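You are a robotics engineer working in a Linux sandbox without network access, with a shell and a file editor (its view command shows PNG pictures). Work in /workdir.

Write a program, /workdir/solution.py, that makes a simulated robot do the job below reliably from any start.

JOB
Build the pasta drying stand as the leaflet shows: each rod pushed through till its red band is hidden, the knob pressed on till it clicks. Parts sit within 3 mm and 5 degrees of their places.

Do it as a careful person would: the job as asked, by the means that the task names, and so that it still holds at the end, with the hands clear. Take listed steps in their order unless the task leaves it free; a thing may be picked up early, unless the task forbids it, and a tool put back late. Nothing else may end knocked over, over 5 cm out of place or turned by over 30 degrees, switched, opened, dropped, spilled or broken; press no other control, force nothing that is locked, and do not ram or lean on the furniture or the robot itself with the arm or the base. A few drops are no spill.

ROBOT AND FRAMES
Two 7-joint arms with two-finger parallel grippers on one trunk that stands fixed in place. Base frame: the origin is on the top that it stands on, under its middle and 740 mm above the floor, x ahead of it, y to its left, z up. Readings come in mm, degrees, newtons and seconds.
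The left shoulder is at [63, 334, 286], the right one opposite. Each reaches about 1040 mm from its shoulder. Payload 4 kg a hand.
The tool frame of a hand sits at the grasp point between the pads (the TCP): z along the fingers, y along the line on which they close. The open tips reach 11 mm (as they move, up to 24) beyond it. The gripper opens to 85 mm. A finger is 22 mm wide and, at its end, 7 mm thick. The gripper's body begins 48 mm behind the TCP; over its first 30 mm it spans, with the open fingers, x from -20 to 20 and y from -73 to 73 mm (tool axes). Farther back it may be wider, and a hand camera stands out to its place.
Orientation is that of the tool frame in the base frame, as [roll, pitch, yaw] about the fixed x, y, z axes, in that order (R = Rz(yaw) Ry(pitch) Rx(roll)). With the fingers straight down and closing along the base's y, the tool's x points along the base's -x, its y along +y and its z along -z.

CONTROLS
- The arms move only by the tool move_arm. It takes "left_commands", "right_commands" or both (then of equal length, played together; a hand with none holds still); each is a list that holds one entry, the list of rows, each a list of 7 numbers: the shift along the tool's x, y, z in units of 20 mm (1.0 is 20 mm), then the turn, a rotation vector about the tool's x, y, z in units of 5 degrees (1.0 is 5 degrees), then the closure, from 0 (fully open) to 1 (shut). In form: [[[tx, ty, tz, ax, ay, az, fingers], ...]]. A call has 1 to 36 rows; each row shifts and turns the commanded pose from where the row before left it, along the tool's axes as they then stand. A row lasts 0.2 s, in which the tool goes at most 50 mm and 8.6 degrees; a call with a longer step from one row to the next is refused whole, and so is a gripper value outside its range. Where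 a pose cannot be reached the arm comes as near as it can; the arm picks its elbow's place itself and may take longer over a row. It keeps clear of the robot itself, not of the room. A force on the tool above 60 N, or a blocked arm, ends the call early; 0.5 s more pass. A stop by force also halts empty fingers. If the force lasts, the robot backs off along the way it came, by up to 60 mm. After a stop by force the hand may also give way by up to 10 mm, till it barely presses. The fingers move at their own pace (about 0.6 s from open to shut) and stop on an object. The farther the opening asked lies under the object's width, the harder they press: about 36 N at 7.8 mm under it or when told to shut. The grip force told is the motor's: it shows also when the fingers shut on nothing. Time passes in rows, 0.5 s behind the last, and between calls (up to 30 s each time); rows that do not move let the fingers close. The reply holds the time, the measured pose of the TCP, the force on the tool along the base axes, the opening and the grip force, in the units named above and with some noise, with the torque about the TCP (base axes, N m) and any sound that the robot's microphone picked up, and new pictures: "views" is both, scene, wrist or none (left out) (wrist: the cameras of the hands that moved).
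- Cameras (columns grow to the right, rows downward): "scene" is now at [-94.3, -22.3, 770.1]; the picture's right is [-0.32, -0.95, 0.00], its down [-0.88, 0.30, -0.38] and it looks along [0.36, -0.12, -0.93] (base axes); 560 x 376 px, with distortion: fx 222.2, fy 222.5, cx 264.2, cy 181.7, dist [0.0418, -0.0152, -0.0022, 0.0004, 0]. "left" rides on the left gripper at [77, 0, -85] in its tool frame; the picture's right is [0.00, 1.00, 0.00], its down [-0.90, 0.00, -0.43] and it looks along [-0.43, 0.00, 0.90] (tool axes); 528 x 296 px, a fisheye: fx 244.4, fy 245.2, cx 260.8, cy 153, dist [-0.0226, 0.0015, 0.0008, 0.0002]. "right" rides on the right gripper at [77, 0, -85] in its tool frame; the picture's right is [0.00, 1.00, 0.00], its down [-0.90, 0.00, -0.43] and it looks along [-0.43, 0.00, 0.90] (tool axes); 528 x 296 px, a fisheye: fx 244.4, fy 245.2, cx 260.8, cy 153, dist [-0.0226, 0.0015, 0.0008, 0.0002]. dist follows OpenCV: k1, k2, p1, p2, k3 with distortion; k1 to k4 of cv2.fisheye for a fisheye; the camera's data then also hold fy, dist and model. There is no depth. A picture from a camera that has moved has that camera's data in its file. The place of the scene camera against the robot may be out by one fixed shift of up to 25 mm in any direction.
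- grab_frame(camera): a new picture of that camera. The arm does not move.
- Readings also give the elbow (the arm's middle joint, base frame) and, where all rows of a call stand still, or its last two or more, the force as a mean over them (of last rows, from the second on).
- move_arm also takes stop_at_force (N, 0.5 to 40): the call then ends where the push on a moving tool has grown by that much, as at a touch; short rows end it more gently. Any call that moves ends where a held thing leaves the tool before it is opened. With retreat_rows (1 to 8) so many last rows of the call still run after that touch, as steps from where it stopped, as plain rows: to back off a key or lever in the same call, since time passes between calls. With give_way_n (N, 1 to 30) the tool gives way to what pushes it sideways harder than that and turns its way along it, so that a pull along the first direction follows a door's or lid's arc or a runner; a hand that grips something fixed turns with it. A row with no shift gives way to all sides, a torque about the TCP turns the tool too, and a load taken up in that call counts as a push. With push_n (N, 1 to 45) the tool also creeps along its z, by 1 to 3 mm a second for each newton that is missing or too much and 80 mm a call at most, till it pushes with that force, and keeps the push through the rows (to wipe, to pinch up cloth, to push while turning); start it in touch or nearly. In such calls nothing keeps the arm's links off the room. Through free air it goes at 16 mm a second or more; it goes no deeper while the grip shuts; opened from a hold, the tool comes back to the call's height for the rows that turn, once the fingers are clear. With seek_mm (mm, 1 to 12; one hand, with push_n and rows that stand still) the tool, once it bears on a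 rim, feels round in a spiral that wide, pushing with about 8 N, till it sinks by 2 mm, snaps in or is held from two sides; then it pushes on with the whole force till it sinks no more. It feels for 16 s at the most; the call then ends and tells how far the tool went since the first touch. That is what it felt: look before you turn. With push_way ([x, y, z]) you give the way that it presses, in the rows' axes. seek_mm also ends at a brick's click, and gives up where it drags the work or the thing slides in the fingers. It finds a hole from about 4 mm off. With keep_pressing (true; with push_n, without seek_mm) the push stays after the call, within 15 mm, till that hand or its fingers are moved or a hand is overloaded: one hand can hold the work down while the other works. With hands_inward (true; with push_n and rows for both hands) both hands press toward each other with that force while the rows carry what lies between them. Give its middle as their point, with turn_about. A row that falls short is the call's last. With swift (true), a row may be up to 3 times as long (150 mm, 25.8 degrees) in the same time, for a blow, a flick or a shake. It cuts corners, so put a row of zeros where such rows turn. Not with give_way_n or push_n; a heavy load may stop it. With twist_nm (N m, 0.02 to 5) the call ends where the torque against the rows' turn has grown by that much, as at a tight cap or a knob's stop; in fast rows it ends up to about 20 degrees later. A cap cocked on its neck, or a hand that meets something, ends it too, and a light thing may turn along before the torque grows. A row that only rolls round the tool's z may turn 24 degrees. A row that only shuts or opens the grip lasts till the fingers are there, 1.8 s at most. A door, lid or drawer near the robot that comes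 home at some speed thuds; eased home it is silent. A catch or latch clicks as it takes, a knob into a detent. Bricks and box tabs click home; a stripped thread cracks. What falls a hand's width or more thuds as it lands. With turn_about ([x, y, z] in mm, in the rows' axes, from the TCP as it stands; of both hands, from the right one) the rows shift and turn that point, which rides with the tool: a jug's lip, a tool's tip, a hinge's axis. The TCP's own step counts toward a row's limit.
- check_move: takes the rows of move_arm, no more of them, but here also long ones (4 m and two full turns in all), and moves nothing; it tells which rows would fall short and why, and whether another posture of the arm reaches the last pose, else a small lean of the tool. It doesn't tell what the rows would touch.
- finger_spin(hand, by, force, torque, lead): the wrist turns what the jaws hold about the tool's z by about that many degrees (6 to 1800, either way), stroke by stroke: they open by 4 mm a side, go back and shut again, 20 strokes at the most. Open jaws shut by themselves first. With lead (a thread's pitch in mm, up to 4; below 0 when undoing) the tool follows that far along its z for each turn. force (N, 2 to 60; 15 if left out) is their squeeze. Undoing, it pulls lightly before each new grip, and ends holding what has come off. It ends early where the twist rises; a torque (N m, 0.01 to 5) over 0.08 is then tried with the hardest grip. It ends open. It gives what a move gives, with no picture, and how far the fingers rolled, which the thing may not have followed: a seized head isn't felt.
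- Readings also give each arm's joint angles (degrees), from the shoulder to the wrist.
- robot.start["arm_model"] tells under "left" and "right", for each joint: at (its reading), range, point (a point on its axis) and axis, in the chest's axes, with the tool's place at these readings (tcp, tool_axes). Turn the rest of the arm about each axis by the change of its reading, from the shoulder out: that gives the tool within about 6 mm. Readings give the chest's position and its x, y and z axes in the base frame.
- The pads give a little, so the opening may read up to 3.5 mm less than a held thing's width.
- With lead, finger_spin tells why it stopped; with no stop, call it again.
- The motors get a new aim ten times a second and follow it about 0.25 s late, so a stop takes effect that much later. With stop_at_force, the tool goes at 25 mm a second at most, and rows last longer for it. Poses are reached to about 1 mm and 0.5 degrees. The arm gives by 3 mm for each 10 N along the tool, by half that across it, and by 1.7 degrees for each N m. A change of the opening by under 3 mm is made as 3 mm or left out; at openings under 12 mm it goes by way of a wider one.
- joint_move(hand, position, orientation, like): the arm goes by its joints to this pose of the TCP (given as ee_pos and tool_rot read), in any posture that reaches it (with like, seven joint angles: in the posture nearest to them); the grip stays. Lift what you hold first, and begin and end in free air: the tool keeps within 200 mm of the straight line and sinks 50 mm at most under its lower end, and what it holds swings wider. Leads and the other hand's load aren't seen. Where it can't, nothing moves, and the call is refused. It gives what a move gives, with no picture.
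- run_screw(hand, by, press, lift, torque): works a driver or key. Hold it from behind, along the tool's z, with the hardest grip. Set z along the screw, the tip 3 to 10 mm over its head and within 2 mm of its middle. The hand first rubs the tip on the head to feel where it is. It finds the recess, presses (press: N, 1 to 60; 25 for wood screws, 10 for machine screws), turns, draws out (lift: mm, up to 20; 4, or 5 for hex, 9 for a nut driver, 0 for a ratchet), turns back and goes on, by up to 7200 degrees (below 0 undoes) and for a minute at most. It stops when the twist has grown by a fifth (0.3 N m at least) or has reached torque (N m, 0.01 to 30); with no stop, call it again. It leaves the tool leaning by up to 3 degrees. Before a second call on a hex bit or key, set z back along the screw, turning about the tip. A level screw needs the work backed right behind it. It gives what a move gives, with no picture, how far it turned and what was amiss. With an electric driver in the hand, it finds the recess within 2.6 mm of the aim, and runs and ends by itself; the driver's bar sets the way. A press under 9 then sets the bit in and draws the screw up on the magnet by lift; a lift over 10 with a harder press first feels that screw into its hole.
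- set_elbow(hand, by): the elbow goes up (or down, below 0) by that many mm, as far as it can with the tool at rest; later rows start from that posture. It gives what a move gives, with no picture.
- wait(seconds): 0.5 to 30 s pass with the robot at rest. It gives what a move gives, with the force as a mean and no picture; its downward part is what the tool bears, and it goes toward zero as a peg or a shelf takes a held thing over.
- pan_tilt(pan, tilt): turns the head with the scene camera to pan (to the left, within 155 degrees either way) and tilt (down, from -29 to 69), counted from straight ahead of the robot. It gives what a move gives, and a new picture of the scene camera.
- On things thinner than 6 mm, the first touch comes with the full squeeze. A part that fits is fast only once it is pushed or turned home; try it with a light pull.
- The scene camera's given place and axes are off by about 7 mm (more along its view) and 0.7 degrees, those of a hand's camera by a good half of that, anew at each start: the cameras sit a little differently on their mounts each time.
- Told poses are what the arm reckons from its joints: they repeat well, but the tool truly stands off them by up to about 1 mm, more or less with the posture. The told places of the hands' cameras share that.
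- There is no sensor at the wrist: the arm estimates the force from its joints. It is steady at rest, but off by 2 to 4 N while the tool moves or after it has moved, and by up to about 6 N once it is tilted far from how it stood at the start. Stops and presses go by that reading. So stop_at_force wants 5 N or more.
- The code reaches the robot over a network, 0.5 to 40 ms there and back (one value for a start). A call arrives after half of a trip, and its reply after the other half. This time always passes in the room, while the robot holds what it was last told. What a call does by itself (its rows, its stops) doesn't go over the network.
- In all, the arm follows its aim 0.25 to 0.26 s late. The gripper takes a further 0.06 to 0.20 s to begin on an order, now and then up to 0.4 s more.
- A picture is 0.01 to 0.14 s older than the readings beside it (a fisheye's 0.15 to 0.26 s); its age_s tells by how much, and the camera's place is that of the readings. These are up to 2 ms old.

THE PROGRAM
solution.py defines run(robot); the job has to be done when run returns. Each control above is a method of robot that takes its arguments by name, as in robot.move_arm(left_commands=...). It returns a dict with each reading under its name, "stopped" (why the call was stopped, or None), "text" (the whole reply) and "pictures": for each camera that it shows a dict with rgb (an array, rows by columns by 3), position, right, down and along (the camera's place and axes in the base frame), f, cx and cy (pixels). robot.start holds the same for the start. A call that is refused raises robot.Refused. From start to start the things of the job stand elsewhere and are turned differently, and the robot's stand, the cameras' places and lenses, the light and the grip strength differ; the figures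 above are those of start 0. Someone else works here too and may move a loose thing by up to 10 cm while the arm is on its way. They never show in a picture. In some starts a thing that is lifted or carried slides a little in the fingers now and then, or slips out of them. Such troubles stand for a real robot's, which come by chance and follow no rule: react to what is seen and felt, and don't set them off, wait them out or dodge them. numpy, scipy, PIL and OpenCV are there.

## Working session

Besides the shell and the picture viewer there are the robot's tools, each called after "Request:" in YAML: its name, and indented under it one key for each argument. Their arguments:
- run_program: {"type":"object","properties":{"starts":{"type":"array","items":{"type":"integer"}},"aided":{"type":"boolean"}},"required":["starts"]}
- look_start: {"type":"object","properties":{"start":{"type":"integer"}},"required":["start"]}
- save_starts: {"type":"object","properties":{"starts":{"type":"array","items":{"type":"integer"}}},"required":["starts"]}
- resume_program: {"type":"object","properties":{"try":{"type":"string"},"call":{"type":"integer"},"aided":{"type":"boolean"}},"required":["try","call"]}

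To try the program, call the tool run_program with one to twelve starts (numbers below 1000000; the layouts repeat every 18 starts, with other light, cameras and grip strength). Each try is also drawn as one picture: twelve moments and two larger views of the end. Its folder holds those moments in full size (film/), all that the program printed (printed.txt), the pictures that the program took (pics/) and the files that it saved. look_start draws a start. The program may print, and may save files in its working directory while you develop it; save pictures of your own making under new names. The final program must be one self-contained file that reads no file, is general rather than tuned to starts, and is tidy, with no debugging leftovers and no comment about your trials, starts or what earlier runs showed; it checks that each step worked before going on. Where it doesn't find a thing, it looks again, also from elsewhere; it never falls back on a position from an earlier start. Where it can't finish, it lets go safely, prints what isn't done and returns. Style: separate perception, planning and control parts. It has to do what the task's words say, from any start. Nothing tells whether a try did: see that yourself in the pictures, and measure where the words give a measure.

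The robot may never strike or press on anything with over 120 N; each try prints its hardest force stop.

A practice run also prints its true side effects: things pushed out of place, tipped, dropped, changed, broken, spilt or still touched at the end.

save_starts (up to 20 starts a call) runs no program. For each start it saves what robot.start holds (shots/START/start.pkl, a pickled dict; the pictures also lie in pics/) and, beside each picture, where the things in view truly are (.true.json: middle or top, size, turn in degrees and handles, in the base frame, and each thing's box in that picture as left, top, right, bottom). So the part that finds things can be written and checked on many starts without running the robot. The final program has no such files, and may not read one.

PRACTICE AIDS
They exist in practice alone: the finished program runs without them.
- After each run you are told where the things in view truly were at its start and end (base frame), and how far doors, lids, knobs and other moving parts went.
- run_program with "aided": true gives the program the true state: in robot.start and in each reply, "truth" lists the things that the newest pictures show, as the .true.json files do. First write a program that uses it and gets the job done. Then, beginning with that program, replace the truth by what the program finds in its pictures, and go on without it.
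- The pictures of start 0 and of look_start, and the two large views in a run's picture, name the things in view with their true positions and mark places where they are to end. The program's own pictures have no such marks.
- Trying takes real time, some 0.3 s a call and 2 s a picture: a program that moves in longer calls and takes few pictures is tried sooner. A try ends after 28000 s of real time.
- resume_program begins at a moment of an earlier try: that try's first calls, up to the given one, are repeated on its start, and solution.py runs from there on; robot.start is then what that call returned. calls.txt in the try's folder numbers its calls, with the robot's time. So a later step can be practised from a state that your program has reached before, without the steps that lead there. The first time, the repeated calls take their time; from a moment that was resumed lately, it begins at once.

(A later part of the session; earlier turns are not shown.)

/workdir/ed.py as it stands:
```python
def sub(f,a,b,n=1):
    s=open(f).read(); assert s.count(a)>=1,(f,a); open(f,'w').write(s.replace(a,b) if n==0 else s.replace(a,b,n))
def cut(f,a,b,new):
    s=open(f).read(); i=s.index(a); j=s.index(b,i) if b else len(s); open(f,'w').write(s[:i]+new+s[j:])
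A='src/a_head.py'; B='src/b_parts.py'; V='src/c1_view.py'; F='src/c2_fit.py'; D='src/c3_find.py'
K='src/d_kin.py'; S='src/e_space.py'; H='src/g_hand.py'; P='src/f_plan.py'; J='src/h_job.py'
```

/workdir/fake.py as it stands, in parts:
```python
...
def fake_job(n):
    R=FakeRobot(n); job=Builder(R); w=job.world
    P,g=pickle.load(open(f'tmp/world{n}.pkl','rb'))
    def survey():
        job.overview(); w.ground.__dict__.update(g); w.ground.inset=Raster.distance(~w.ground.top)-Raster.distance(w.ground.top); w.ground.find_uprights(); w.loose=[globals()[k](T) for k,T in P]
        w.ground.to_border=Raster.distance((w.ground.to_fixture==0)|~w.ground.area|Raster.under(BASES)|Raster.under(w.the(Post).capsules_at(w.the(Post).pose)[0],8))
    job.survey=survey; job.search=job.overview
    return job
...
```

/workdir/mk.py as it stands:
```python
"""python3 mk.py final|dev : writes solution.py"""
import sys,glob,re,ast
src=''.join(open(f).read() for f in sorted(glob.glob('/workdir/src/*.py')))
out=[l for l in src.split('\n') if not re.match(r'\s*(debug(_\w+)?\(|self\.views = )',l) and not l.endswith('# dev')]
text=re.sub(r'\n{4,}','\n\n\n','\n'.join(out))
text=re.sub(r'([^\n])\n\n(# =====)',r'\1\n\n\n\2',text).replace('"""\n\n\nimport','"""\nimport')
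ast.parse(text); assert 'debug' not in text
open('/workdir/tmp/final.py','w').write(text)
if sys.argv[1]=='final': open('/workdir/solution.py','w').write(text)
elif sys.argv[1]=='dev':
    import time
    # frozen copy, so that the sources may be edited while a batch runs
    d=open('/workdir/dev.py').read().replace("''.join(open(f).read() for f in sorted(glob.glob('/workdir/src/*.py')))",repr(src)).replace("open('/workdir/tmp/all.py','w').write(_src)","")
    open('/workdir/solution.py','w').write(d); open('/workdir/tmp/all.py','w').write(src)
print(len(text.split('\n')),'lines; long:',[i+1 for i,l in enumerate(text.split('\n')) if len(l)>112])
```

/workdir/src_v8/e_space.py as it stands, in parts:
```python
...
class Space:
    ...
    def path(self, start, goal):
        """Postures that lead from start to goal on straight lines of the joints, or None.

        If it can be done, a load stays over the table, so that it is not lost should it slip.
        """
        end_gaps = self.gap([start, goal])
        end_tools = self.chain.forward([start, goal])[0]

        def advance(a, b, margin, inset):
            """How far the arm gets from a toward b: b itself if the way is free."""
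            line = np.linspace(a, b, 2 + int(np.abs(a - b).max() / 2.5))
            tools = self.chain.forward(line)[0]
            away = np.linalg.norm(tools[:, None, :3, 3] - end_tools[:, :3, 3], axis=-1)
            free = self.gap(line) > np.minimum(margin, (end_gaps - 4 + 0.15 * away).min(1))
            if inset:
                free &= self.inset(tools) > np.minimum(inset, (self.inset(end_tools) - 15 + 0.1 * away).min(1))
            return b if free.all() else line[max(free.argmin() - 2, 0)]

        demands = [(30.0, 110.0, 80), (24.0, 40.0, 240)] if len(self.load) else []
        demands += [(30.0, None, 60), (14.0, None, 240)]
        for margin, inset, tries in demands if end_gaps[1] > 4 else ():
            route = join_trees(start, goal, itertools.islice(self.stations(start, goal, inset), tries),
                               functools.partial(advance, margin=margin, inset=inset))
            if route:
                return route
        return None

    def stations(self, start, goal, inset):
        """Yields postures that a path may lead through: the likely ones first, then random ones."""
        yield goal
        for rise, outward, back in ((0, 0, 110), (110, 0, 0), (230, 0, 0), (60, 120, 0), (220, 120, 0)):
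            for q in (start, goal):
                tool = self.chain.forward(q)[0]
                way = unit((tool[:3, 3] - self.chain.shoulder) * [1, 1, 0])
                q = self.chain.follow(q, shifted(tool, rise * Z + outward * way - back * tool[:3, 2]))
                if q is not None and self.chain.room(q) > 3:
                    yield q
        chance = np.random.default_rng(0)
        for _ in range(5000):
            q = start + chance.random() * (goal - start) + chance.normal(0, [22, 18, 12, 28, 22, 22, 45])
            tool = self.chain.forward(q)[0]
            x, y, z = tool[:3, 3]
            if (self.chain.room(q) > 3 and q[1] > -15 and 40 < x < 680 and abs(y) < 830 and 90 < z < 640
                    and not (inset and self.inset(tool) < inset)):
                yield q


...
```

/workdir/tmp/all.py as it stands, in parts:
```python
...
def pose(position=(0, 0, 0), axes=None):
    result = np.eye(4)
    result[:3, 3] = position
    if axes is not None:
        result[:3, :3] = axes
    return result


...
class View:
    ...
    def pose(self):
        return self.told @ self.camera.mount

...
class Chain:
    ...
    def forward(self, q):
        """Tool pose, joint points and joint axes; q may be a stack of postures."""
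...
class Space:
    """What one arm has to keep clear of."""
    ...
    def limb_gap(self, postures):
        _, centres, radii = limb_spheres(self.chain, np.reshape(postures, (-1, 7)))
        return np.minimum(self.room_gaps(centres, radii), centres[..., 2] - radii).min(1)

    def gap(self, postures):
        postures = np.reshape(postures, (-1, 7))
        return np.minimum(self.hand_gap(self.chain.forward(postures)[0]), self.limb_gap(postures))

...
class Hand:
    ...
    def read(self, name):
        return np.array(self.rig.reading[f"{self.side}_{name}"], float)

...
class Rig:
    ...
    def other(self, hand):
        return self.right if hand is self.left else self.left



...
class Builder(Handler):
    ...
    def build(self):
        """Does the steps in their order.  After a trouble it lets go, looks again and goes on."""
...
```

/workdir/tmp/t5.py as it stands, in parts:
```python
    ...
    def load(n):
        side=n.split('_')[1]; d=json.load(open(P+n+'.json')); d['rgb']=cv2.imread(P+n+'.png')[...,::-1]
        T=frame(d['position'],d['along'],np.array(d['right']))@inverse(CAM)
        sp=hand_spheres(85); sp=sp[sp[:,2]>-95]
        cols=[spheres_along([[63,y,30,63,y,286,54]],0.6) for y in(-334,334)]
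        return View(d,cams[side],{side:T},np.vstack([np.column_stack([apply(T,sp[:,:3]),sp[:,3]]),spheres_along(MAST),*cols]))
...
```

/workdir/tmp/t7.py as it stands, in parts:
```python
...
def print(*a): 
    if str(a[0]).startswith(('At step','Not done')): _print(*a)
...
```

```bash
cd /workdir; cat > tmp/t8.py <<'E'
__name__='x'
exec(open('/workdir/fake.py').read())
def debug(*a): pass
import sys
_path=Space.path
def path(s,a,b):
    t=time.time(); r=_path(s,a,b)
    if r is None or len(job.world.built)==12 and len(r)>2:
        print('built',len(job.world.built),'sh',s.chain.shoulder.round(),'gaps',s.gap([a,b]),'limb',s.limb_gap([a,b]),'cpu',round(time.time()-t,1),'OK' if r else 'FAIL')
        for q in r or (a,b): T=s.chain.forward(q)[0]; print('   ',q.round(),T[:3,3].round(),T[:3,2].round(1),T[:3,0].round(1))
        if r is None:
            print('   other',job.rig.other(job.left if s.chain is job.left.chain else job.right).pose[:3,3].round())
            pickle.dump((s,a,b),open(f'tmp/path{n}.pkl','wb'))
    return r
Space.path=path
for n in map(int,sys.argv[1:]):
    print('LAYOUT',n); job=fake_job(n); job.build(); print(job.world.site)
E
OMP_NUM_THREADS=1 python3 tmp/t8.py 17 2>&1 | tail -40
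```

```text
    [-22.  21.   0.  93.  -0.  66.   0.] [468. 495. 240.] [-0.  0. -1.] [0.9 0.4 0. ]
built 12 sh [ 60. 330. 286.] gaps [60.96 33.44] limb [62.13 52.72] cpu 6.4 FAIL
    [-32.  22. -13.  92.   5.  66.  -5.] [468. 495. 240.] [ 0.  0. -1.] [0.9 0.4 0. ]
    [ 96.  34.  -0. 105.  29.  30. 111.] [  76. -191.  110.] [ 0.2 -0.3 -0.9] [-0.6  0.7 -0.3]
   other [ 468. -495.  240.]
built 12 sh [ 60. 330. 286.] gaps [60.96 33.44] limb [62.13 52.72] cpu 5.3 FAIL
    [-32.  22. -13.  92.   5.  66.  -5.] [468. 495. 240.] [ 0.  0. -1.] [0.9 0.4 0. ]
    [ 96.  34.  -0. 105.  29.  30. 111.] [  76. -191.  110.] [ 0.2 -0.3 -0.9] [-0.6  0.7 -0.3]
   other [ 468. -495.  240.]
At step 13: the left arm has no free path to [  76. -191.  110.].
built 12 sh [ 60. 330. 286.] gaps [67.8  33.44] limb [67.8  52.72] cpu 2.9 OK
    [ -6.  -4. -24. 118.  -3.  59. -17.] [332. 225. 268.] [ 0.1 -0.1 -1. ] [1.  0.  0.1]
    [ 48.  -8. -34. 104.  17.  75.  53.] [182.  44. 373.] [ 0.4 -0.1 -0.9] [-0.7 -0.7 -0.2]
    [ 58.  -6.  -9. 102. -28.  65.  35.] [ 82. -65. 411.] [-0.2 -0.5 -0.8] [-0.  -0.9  0.5]
    [ 81.  28.  -0. 102.  -5.  26.  74.] [ 130. -232.  173.] [ 0.  -0.4 -0.9] [-0.9 -0.4  0.2]
    [ 96.  34.  -0. 105.  29.  30. 111.] [  76. -191.  110.] [ 0.2 -0.3 -0.9] [-0.6  0.7 -0.3]
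built 12 sh [ 60. 330. 286.] gaps [67.8  33.44] limb [67.8  52.72] cpu 2.9 OK
    [ -6.  -4. -24. 118.  -3.  59. -17.] [332. 225. 268.] [ 0.1 -0.1 -1. ] [1.  0.  0.1]
    [ 48.  -8. -34. 104.  17.  75.  53.] [182.  44. 373.] [ 0.4 -0.1 -0.9] [-0.7 -0.7 -0.2]
    [ 58.  -6.  -9. 102. -28.  65.  35.] [ 82. -65. 411.] [-0.2 -0.5 -0.8] [-0.  -0.9  0.5]
    [ 81.  28.  -0. 102.  -5.  26.  74.] [ 130. -232.  173.] [ 0.  -0.4 -0.9] [-0.9 -0.4  0.2]
    [ 96.  34.  -0. 105.  29.  30. 111.] [  76. -191.  110.] [ 0.2 -0.3 -0.9] [-0.6  0.7 -0.3]
built 12 sh [ 60. 330. 286.] gaps [39.71 45.  ] limb [81.48 87.12] cpu 3.4 OK
    [ 75.  41. -30. 102.  58.  40.  89.] [  88. -205.   89.] [ 0.2 -0.3 -0.9] [-0.6  0.7 -0.3]
    [ 69.  33. -38.  92.  43.  56. 104.] [  96. -210.  205.] [ 0.2 -0.2 -0.9] [-0.6  0.7 -0.3]
    [74. -5. -9. 91. 53. 42. 62.] [ 282. -162.  623.] [ 0.6 -0.7 -0.3] [-0.8 -0.4 -0.5]
    [ 28.  14. -17.  66. -14. 105.  95.] [284.  22. 457.] [-0.3 -0.2 -0.9] [-0.7 -0.6  0.3]
    [ 23.  27.   0.  91. -58. 109. 129.] [247. -19. 423.] [-0.8 -0.5 -0.3] [-0.2 -0.2  1. ]
built 12 sh [ 60. 330. 286.] gaps [39.71 45.  ] limb [81.48 87.12] cpu 4.6 OK
    [ 75.  41. -30. 102.  58.  40.  89.] [  88. -205.   89.] [ 0.2 -0.3 -0.9] [-0.6  0.7 -0.3]
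    [ 69.  33. -38.  92.  43.  56. 104.] [  96. -210.  205.] [ 0.2 -0.2 -0.9] [-0.6  0.7 -0.3]
    [74. -5. -9. 91. 53. 42. 62.] [ 282. -162.  623.] [ 0.6 -0.7 -0.3] [-0.8 -0.4 -0.5]
    [ 28.  14. -17.  66. -14. 105.  95.] [284.  22. 457.] [-0.3 -0.2 -0.9] [-0.7 -0.6  0.3]
    [ 23.  27.   0.  91. -58. 109. 129.] [247. -19. 423.] [-0.8 -0.5 -0.3] [-0.2 -0.2  1. ]
built 12 sh [  60. -330.  286.] gaps [23.1  31.75] limb [56.65 91.91] cpu 0.2 OK
    [ 12. -25.   0. 128. -51.  65. -94.] [231. -73. 397.] [ 0.1  0.7 -0.6] [-0.1 -0.6 -0.8]
    [ 11. -30.  16. 116. -41.  86. -97.] [ 215. -155.  469.] [ 0.1  0.7 -0.6] [-0.1 -0.6 -0.8]
    [ -6.   9.   0. 116. -54.  96.  55.] [ 279. -101.  392.] [-0.3  0.8 -0.4] [0.9 0.4 0.2]
  HEARD heard: snap 753.5
[240. -24.   0.]
```

```bash
cd /workdir; cat > tmp/t12.py <<'E'
__name__='x'
exec(open('/workdir/fake.py').read())
s,a,b=pickle.load(open('tmp/path17.pkl','rb'))
import inspect
text=open('src/e_space.py').read()
def variant(name,subs,seeds=range(6)):
    t=text
    for x,y in subs: assert x in t,x; t=t.replace(x,y)
    res=[]
    for seed in seeds:
        g=dict(globals()); exec(t.replace('default_rng(0)',f'default_rng({seed})'),g)
        sp=g['Space'].__new__(g['Space']); sp.__dict__.update(s.__dict__)
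        t0=time.process_time(); r=sp.path(a,b)
        res.append((len(r) if r else 0,round(float(sp.gap(np.vstack([np.linspace(p,q,30) for p,q in zip(r,r[1:])])).min())) if r else 0,round(time.process_time()-t0,1)))
    print(name,res,flush=True)
import sys
if sys.argv[1]=='a':
    variant('base',[])
    variant('rise330',[('(230, 0, 0), ','(230, 0, 0), (330, 0, 0), ')],range(3))
    variant('rise330 in',[('(220, 120, 0))','(220, 120, 0), (330, 0, 0), (330, -150, 0))')],range(3))
else:
    variant('more',[('(14.0, None, 240)','(14.0, None, 900)')])
    variant('ends',[('chance.random() * (goal - start)','chance.beta(0.5, 0.5) * (goal - start)')])
E
OMP_NUM_THREADS=1 python3 tmp/t12.py a & OMP_NUM_THREADS=1 python3 tmp/t12.py b; wait
```

```text
base [(0, 0, 6.5), (0, 0, 6.9), (4, 15, 2.3), (4, 14, 3.2), (0, 0, 5.8), (5, 15, 3.9)]
more [(4, 15, 11.0), (6, 15, 7.8), (4, 15, 2.4), (4, 14, 2.5), (5, 14, 5.5), (5, 15, 5.1)]
rise330 [(0, 0, 5.5), (0, 0, 6.0), (5, 15, 2.5)]
rise330 in [(0, 0, 5.3), (0, 0, 5.1), (4, 15, 2.7)]
ends [(0, 0, 6.7), (4, 14, 4.7), (0, 0, 5.3), (4, 13, 1.7), (4, 16, 4.1), (0, 0, 6.1)]
```

```bash
cd /workdir && cmp solution.py tmp/final_v8.py && echo same && wc -l solution.py && grep -n "240" src/e_space.py
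```

```text
same
2834 solution.py
147:        demands = [(30.0, 110.0, 80), (24.0, 40.0, 240)] if len(self.load) else []
148:        demands += [(30.0, None, 60), (14.0, None, 240)]
```

```bash
cd /workdir && cat src/e_space.py
```

```text
# =============================================================================
# Planning: clearances and paths
# =============================================================================

CAMERA = frame([77, 0, -85], [-0.43, 0, 0.903], Y)     # in the tool frame
OPEN = 85.0
MAST = [(-10, 0, 0, -10, 0, 40, 60), (-70, 0, 105, 45, 0, 105, 36),
        (-10, 0, 60, -160, 0, 700, 30), (-160, 0, 750, -120, 0, 760, 95)]


def finger_reach(opening):
    """How far the finger tips stand beyond the TCP."""
    return float(np.interp(opening, [0, 25, 38, 51, 70, 85], [24.3, 23.8, 22.6, 20.8, 16.4, 11]))


def hand_spheres(opening):
    """Rows of x, y, z, radius in the tool frame that cover a hand."""
    half, tip = opening / 2, finger_reach(opening)
    finger = [(x, half + 3.5, tip - back, 4) for x in (-7, 0, 7) for back in (4, 12)]
    finger += [(x, half + 7.5, tip - 18, 5.5) for x in (-4, 4)]
    finger += [(x, half + 8, tip - 26, 8) for x in (-4, 4)]
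    finger += [(0, half + 12, tip - 44, 13), (0, 30 + 0.55 * half, -56, 19)]
    spheres = finger + [(x, -y, z, r) for x, y, z, r in finger]
    spheres += [(0, 0, -70, 24), (0, 22, -88, 30), (0, -22, -88, 30), (0, 0, -115, 42)]
    spheres += [(0, 0, z, 47) for z in (-160, -205, -255, -305)]
    spheres += [(84, y, -100, 22) for y in (-10, 10)] + [(55, 0, -120, 24)]
    return np.array(spheres, float)


def spheres_along(capsules, spacing=1.0):
    """Rows of x, y, z, radius that fill these capsules."""
    rows = []
    for capsule in np.asarray(capsules, float).reshape(-1, 7):
        start, end, radius = capsule[:3], capsule[3:6], capsule[6]
        count = 1 + int(np.ceil(np.linalg.norm(end - start) / (spacing * radius + 8)))
        rows += [(*point, radius) for point in np.linspace(start, end, count)]
    return np.array(rows).reshape(-1, 4)


def limb_spheres(chain, postures):
    """Tool poses, and spheres that cover upper arm and forearm, for a stack of postures."""
    tools, points, _ = chain.forward(postures)
    shoulder, elbow, wrist = points[:, 1, None], points[:, 3, None], points[:, 5, None]
    share = np.linspace(0.2, 1, 6)[None, :, None]
    centres = np.concatenate([shoulder + share * (elbow - shoulder),
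                              elbow + share * (wrist - elbow)], axis=1)
    return tools, centres, np.repeat([56.0, 48.0], 6)


def arm_spheres(chain, q, opening, behind=-np.inf):
    """Spheres that cover an arm, and its hand as far back along the tool as given."""
    hand = hand_spheres(opening)
    hand = hand[hand[:, 2] > behind]
    tools, centres, radii = limb_spheres(chain, q[None])
    return np.vstack([np.column_stack([apply(tools[0], hand[:, :3]), hand[:, 3]]),
                      np.column_stack([centres[0], radii])])


def sphere_gap(some, others):
    return (np.linalg.norm(some[:, None, :3] - others[:, :3], axis=-1) - some[:, 3:] - others[:, 3]).min()


class Space:
    """What one arm has to keep clear of."""

    def __init__(self, chain, capsules, ground, opening, load=()):
        self.chain = chain
        self.capsules = np.array([*MAST, *capsules], float)
        self.column = np.array([[*chain.shoulder[:2], 0, *chain.shoulder, 56]])
        self.ground = ground
        self.load = spheres_along(load)
        self.carried = np.vstack([hand_spheres(opening), self.load])

    def gaps(self, centres, radii, capsules):
        apart = segment_distances(centres, capsules[:, :3], capsules[:, 3:6]) - capsules[:, 6]
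        return apart.min(-1) - radii

    def room_gaps(self, centres, radii):
        return np.minimum(self.gaps(centres, radii, self.capsules), self.ground.gaps(centres, radii))

    def carried_at(self, tools):
        tools = np.reshape(tools, (-1, 4, 4))
        return self.carried[:, :3] @ tools[:, :3, :3].transpose(0, 2, 1) + tools[:, None, :3, 3]

    def hand_gap(self, tools, table=True):
        """Clearance of the hand and its load at each tool pose."""
        centres, radii = self.carried_at(tools), self.carried[:, 3]
        gaps = np.minimum(self.room_gaps(centres, radii), self.gaps(centres, radii, self.column))
        height = centres[..., 2] - radii
        return np.minimum(gaps, height if table else np.where(radii > 10, height, np.inf)).min(1)

    def limb_gap(self, postures):
        _, centres, radii = limb_spheres(self.chain, np.reshape(postures, (-1, 7)))
        return np.minimum(self.room_gaps(centres, radii), centres[..., 2] - radii).min(1)

    def gap(self, postures):
        postures = np.reshape(postures, (-1, 7))
        return np.minimum(self.hand_gap(self.chain.forward(postures)[0]), self.limb_gap(postures))

    def inset(self, tools):
        """How far the middle of the load is inside the table's edge at each tool pose."""
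        middle = np.r_[self.load[:, :3].mean(0), 1]
        return Raster.at(self.ground.inset, tools @ middle)

    def track(self, q, targets, agility=0.12):
        """The posture after straight moves through the targets, or None if the arm can't follow."""
        postures, here = [q], self.chain.forward(q)[0]
        for target in targets:
            far, turn = separation(here, target)
            steps = 1 + int(max(far / 40, turn / 10))
            for step in range(1, steps + 1):
                q = self.chain.follow(q, between(here, target, step / steps))
                if q is None or self.chain.room(q) < 1.5 or self.chain.agility(q) < agility:
                    return None
                postures.append(q)
            here = target
        return q if self.limb_gap(postures).min() > 8 else None

    def can_follow(self, q, targets):
        return self.track(q, targets) is not None

    def posture_for(self, targets, near):
        """A posture at the first target, like the given one, that can go on through the others."""
        ranked = enumerate(itertools.islice(self.chain.postures(targets[0]), 7))
        ranked = sorted(ranked, key=lambda item: 10 * item[0] + joint_distance(item[1], near))
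        return next((q for _, q in ranked if self.can_follow(q, targets[1:])), None)

    def path(self, start, goal):
        """Postures that lead from start to goal on straight lines of the joints, or None.

        If it can be done, a load stays over the table, so that it is not lost should it slip.
        """
        end_gaps = self.gap([start, goal])
        end_tools = self.chain.forward([start, goal])[0]

        def advance(a, b, margin, inset):
            """How far the arm gets from a toward b: b itself if the way is free."""
            line = np.linspace(a, b, 2 + int(np.abs(a - b).max() / 2.5))
            tools = self.chain.forward(line)[0]
            away = np.linalg.norm(tools[:, None, :3, 3] - end_tools[:, :3, 3], axis=-1)
            free = self.gap(line) > np.minimum(margin, (end_gaps - 4 + 0.15 * away).min(1))
            if inset:
                free &= self.inset(tools) > np.minimum(inset, (self.inset(end_tools) - 15 + 0.1 * away).min(1))
            return b if free.all() else line[max(free.argmin() - 2, 0)]

        demands = [(30.0, 110.0, 80), (24.0, 40.0, 240)] if len(self.load) else []
        demands += [(30.0, None, 60), (14.0, None, 240)]
        for margin, inset, tries in demands if end_gaps[1] > 4 else ():
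            route = join_trees(start, goal, itertools.islice(self.stations(start, goal, inset), tries),
                               functools.partial(advance, margin=margin, inset=inset))
            if route:
                return route
        return None

    def stations(self, start, goal, inset):
        """Yields postures that a path may lead through: the likely ones first, then random ones."""
        yield goal
        for rise, outward, back in ((0, 0, 110), (110, 0, 0), (230, 0, 0), (60, 120, 0), (220, 120, 0)):
            for q in (start, goal):
                tool = self.chain.forward(q)[0]
                way = unit((tool[:3, 3] - self.chain.shoulder) * [1, 1, 0])
                q = self.chain.follow(q, shifted(tool, rise * Z + outward * way - back * tool[:3, 2]))
                if q is not None and self.chain.room(q) > 3:
                    yield q
        chance = np.random.default_rng(0)
        for _ in range(5000):
            q = start + chance.random() * (goal - start) + chance.normal(0, [22, 18, 12, 28, 22, 22, 45])
            tool = self.chain.forward(q)[0]
            x, y, z = tool[:3, 3]
            if (self.chain.room(q) > 3 and q[1] > -15 and 40 < x < 680 and abs(y) < 830 and 90 < z < 640
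                    and not (inset and self.inset(tool) < inset)):
                yield q


def joint_distance(a, b):
    return np.linalg.norm((a - b) * [1, 1, 0.7, 1, 0.5, 0.7, 0.5], axis=-1)


def join_trees(start, goal, stations, advance):
    """Grows a tree of routes from either end, toward one station after the other, till they meet."""
    trees = [[start]], [[goal]]
    for station in stations:
        branches = []
        for tree in trees:
            branch = min(tree, key=lambda branch: joint_distance(branch[-1], station))
            station = advance(branch[-1], aim := station)
            branches.append([*branch, station])
            tree.append(branches[-1])
        if station is aim:
            first, second = branches if branches[0][0] is start else branches[::-1]
            return straightened([*first, *second[-2::-1]], advance)
        trees = trees[::-1]
    return None


def straightened(route, advance):
    """The route without the stations that can be left out."""
    if len(route) < 3:
        return route
    onward = next((i for i in range(len(route) - 1, 1, -1) if advance(route[0], route[i]) is route[i]), 1)
    return [route[0], *straightened(route[onward:], advance)]


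def camera_pose(eye, target, side):
    """The tool pose whose camera looks from eye at target; side points to the picture's top."""
    along = unit(np.subtract(target, eye))
    return frame(eye, along, np.cross(along, side)) @ inverse(CAMERA)
```

```bash
cd /workdir && cat > tmp/e1.py <<'EOF'
from ed import *
sub(S, "demands += [(30.0, None, 60), (14.0, None, 240)]", "demands += [(30.0, None, 60), (14.0, None, 900)]")
EOF
PYTHONPATH=. python3 tmp/e1.py && python3 mk.py final && diff solution.py tmp/final_v8.py; cat tmp/zs.sh; sed -n 1,40p fuzz.py; nproc
```

```text
2835 lines; long: []
1300c1300
<         demands += [(30.0, None, 60), (14.0, None, 900)]
---
>         demands += [(30.0, None, 60), (14.0, None, 240)]
cat tmp/za.txt tmp/zb.txt | grep -v -E "HEARD" | uniq | awk '/^SEED/{if(b)printf "%s",t; t="";b=0} {t=t $0 "\n"} /Not done|Traceback/{b=1} /At step/{if($0 !~ /moved\.$/) b=1} END{if(b)printf "%s",t}' | cut -c1-190; grep -c "stand is built" tmp/za.txt tmp/zb.txt; grep -c "Not done" tmp/za.txt tmp/zb.txt
# random layouts for the kinematic stand-in
_s=open('/workdir/fake.py').read(); exec(_s[:_s.index("if __name__=='__main__':")])
def flat(kind,xy,az,rng):
    if issubclass(kind,Bar): return frame([*xy,0],Z,heading(az))
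    if kind is Post: return frame(np.r_[xy,19]-138*heading(az),heading(az),rotation(rng.uniform(0,360)*heading(az))@Z)
    return frame([*xy,kind.width/2],heading(az),Z)
def drop(w,part,rng,box=None,near=None,margin=8):
    for _ in range(400):
        if near is None: xy=rng.uniform(box[0],box[1]); az=rng.uniform(0,360)
        else: xy=part.centre[:2]+rng.uniform(30,near)*heading(rng.uniform(0,360))[:2]; az=azimuth_of(part.pose[:3,0 if isinstance(part,Bar) else 2])+rng.uniform(-20,20)
        T=flat(type(part),xy,az,rng)
        if footprint_room(w.room_map([part]),part,[T])[0]>margin: part.pose=T; return True
    return False
def fuzz_job(seed):
    rng=np.random.default_rng(seed); n=int(rng.integers(18)); job=fake_job(n); w=job.world; base=job.survey
    def survey():
        base()
        keep=list(w.loose); movers=[p for p in keep if isinstance(p,(Bar,Knob)) or isinstance(p,Rod) and p.centre[2]<12]
        rack=[p for p in keep if isinstance(p,Rod) and p not in movers]
        if len(rack)>6 and rng.random()<0.5: movers.append(rack[rng.integers(len(rack))])
        w.loose=[p for p in keep if p not in movers]
        movers.sort(key=lambda p:-p.width)
        for p in movers:
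            box={LowerBar:((70,-320),(400,300)),UpperBar:((100,-300),(410,500)),Knob:((0,-420),(460,490)),Rod:((60,-780),(445,60))}[type(p)]
            assert drop(w,p,rng,box) or drop(w,p,rng,((0,-800),(480,500))),p.name
            w.loose.append(p)
        print('  layout',n,[(p.name[:5],*p.centre[:2].round().astype(int).tolist()) for p in movers])
    job.survey=survey
    take=job.take; count=[0]; when=set(rng.integers(1,16,2).tolist())
    def mtake(hand,grip):
        count[0]+=1
        if count[0] in when and drop(w,grip.part,rng,near=100,margin=3):
            print('  moved',grip.part.name,grip.part.centre.round()); raise Trouble('moved')
        take(hand,grip)
    job.take=mtake
    return job
def debug(*a):
    if VERB or a[0] in ('site','aside'): _debug('  ',*a)
if __name__=='__main__':
  VERB='-v' in sys.argv
2
```

```bash
cd /workdir && grep -n "#" solution.py | grep -v "^[0-9]*:# ====" | head -80; grep -n -i -E "open\(|import |pickle|truth|debug|trial|imwrite|\.save" solution.py | head -40
```

```text
30:# Geometry
120:# Geometry: the parts of the kit
122:# An outline is an array with a row for each sample of a visible edge: its place,
123:# the edge's direction, the way out of the part, and the kind of edge.
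199:    axis = Z                    # along its length
200:    width = 0.0                 # between the fingers
201:    capsules = ()               # rows of start, end and radius that cover it
205:        self.carrier = None     # the side of that hand
206:        self.rating = 0.0       # how well its outline fitted when it was found
275:    filled = 0                  # so many holes, from the bottom, have a rod in them
361:# Perception: pictures
374:        self.mount = np.eye(4)              # where it truly sits, from its told place
376:        self.tint = np.array([-0.17, -0.27])    # the table's log(R/G) and log(B/G)
462:# Perception: fitting outlines
465:# How far a pose may be from its first guess, as shifts (mm) and turns (degrees).
470:GRIPPED = np.array([4, 0.7, 4, 0.7, 4, 0.7])            # tool axes
473:# For each kind of edge, the mix of red, green and blue that drops on the way out.
475:CONTRAST = np.array([[0.25, 0.25, 0.25], [1.2, -1.2, 0], [0.4, 0.4, -0.8]]).T     # of any edge
721:# Perception: finding things on the table
787:        self.inset = np.zeros(Raster.SHAPE, np.float32)     # from the table's edge; below 0 beyond it
953:    if post:        # the holes run round it like a thread, so only its ends tell which is which
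1006:    if knob:        # one that has rolled may rest on its ball with the neck in the air
1054:# Planning: kinematics
1155:# Planning: clearances and paths
1158:CAMERA = frame([77, 0, -85], [-0.43, 0, 0.903], Y)     # in the tool frame
1364:# Planning: what is known
1367:HOVER = 90.0            # how far back from a grip the hand takes its last look
1368:LIFT = 65.0             # how far a part is lifted before it is carried off
1369:SWEEP = 140.0           # radius that the feet need when the stand is turned
1370:CANOPY = 235.0          # radius within which the stand's rods hinder an upright hand
1371:HOLD_OPENING = 58.0     # of the hand that comes to steady the post
1385:        self.loose = []         # parts that lie about or are being carried
1386:        self.built = []         # parts of the stand, in the leaflet's order
1387:        self.site = None        # where the stand is built
1388:        self.tried = []         # tool poses of the grips tried in the present step
1447:# Planning: grips
1481:        self.hold = inverse(backed(tool, rise)) @ part.pose     # the part in the tool frame
1628:# Planning: places
1710:        for grip in grips:      # the rods next to the stand go first, before its fan grows over them
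1780:# Planning: viewpoints
1783:# Survey views as eye, target and azimuth of the picture's top, for the left and the right hand.
1834:# Planning: threading the rods
1888:# Control: one arm
1897:        self.aim = self.pose                # the pose that the arm was last told
1900:        self.part = None                    # the part that it carries
1901:        self.origin = None                  # the tool pose at which it took that part
1902:        self.steadying = False              # whether it holds the stand
2090:# Control: moving and looking
2094:CREEP = 1.8             # a rod that is so far off centre is shifted back
2241:# Control: taking and setting down
2263:        # A ball fits the fingers any way round.
2288:        if isinstance(part, Knob):      # its ball hides the neck from this camera
2409:# Control: the steps of the job
2417:        self.clicked = False    # whether the knob has clicked home
2418:        self.centred = False    # whether all rods were seen to be centred
2663:            self.release_post()     # the left arm may be in the way
13:import collections
14:import contextlib
15:import copy
16:import functools
17:import itertools
19:import cv2
20:import numpy as np
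21:from scipy import linalg, ndimage
22:from scipy.spatial.transform import Rotation
```

```bash
cd /workdir && export OMP_NUM_THREADS=1 && (timeout 560 python3 fake.py 17 > tmp/f17.txt 2>&1 &  timeout 560 python3 fake.py 3 > tmp/f3.txt 2>&1; wait); tail -8 tmp/f17.txt; echo ----; tail -5 tmp/f3.txt
```

```text
   take rod right [ 224. -568.   18.] 32.3 18 463.3
   take rod right [ 225. -597.   19.] 34.03 18 514.3
   take rod right [ 225. -626.   19.] 35.77 36 565.5
   take rod right [ 173. -767.    8.] 36.83 36 617.3
   take knob left [  97. -217.   17.] 0.73 60 672.8
  HEARD heard: snap 731.5
The stand is built.
  time 750 calls 376 pics 158 swings 24 cpu 58
----
   take rod right [ 325. -656.   20.] 34.2 36 547.9
   take knob right [ 363. -292.   16.] 1.85 60 593.7
  HEARD heard: snap 647.1
The stand is built.
  time 666 calls 337 pics 150 swings 12 cpu 34
```

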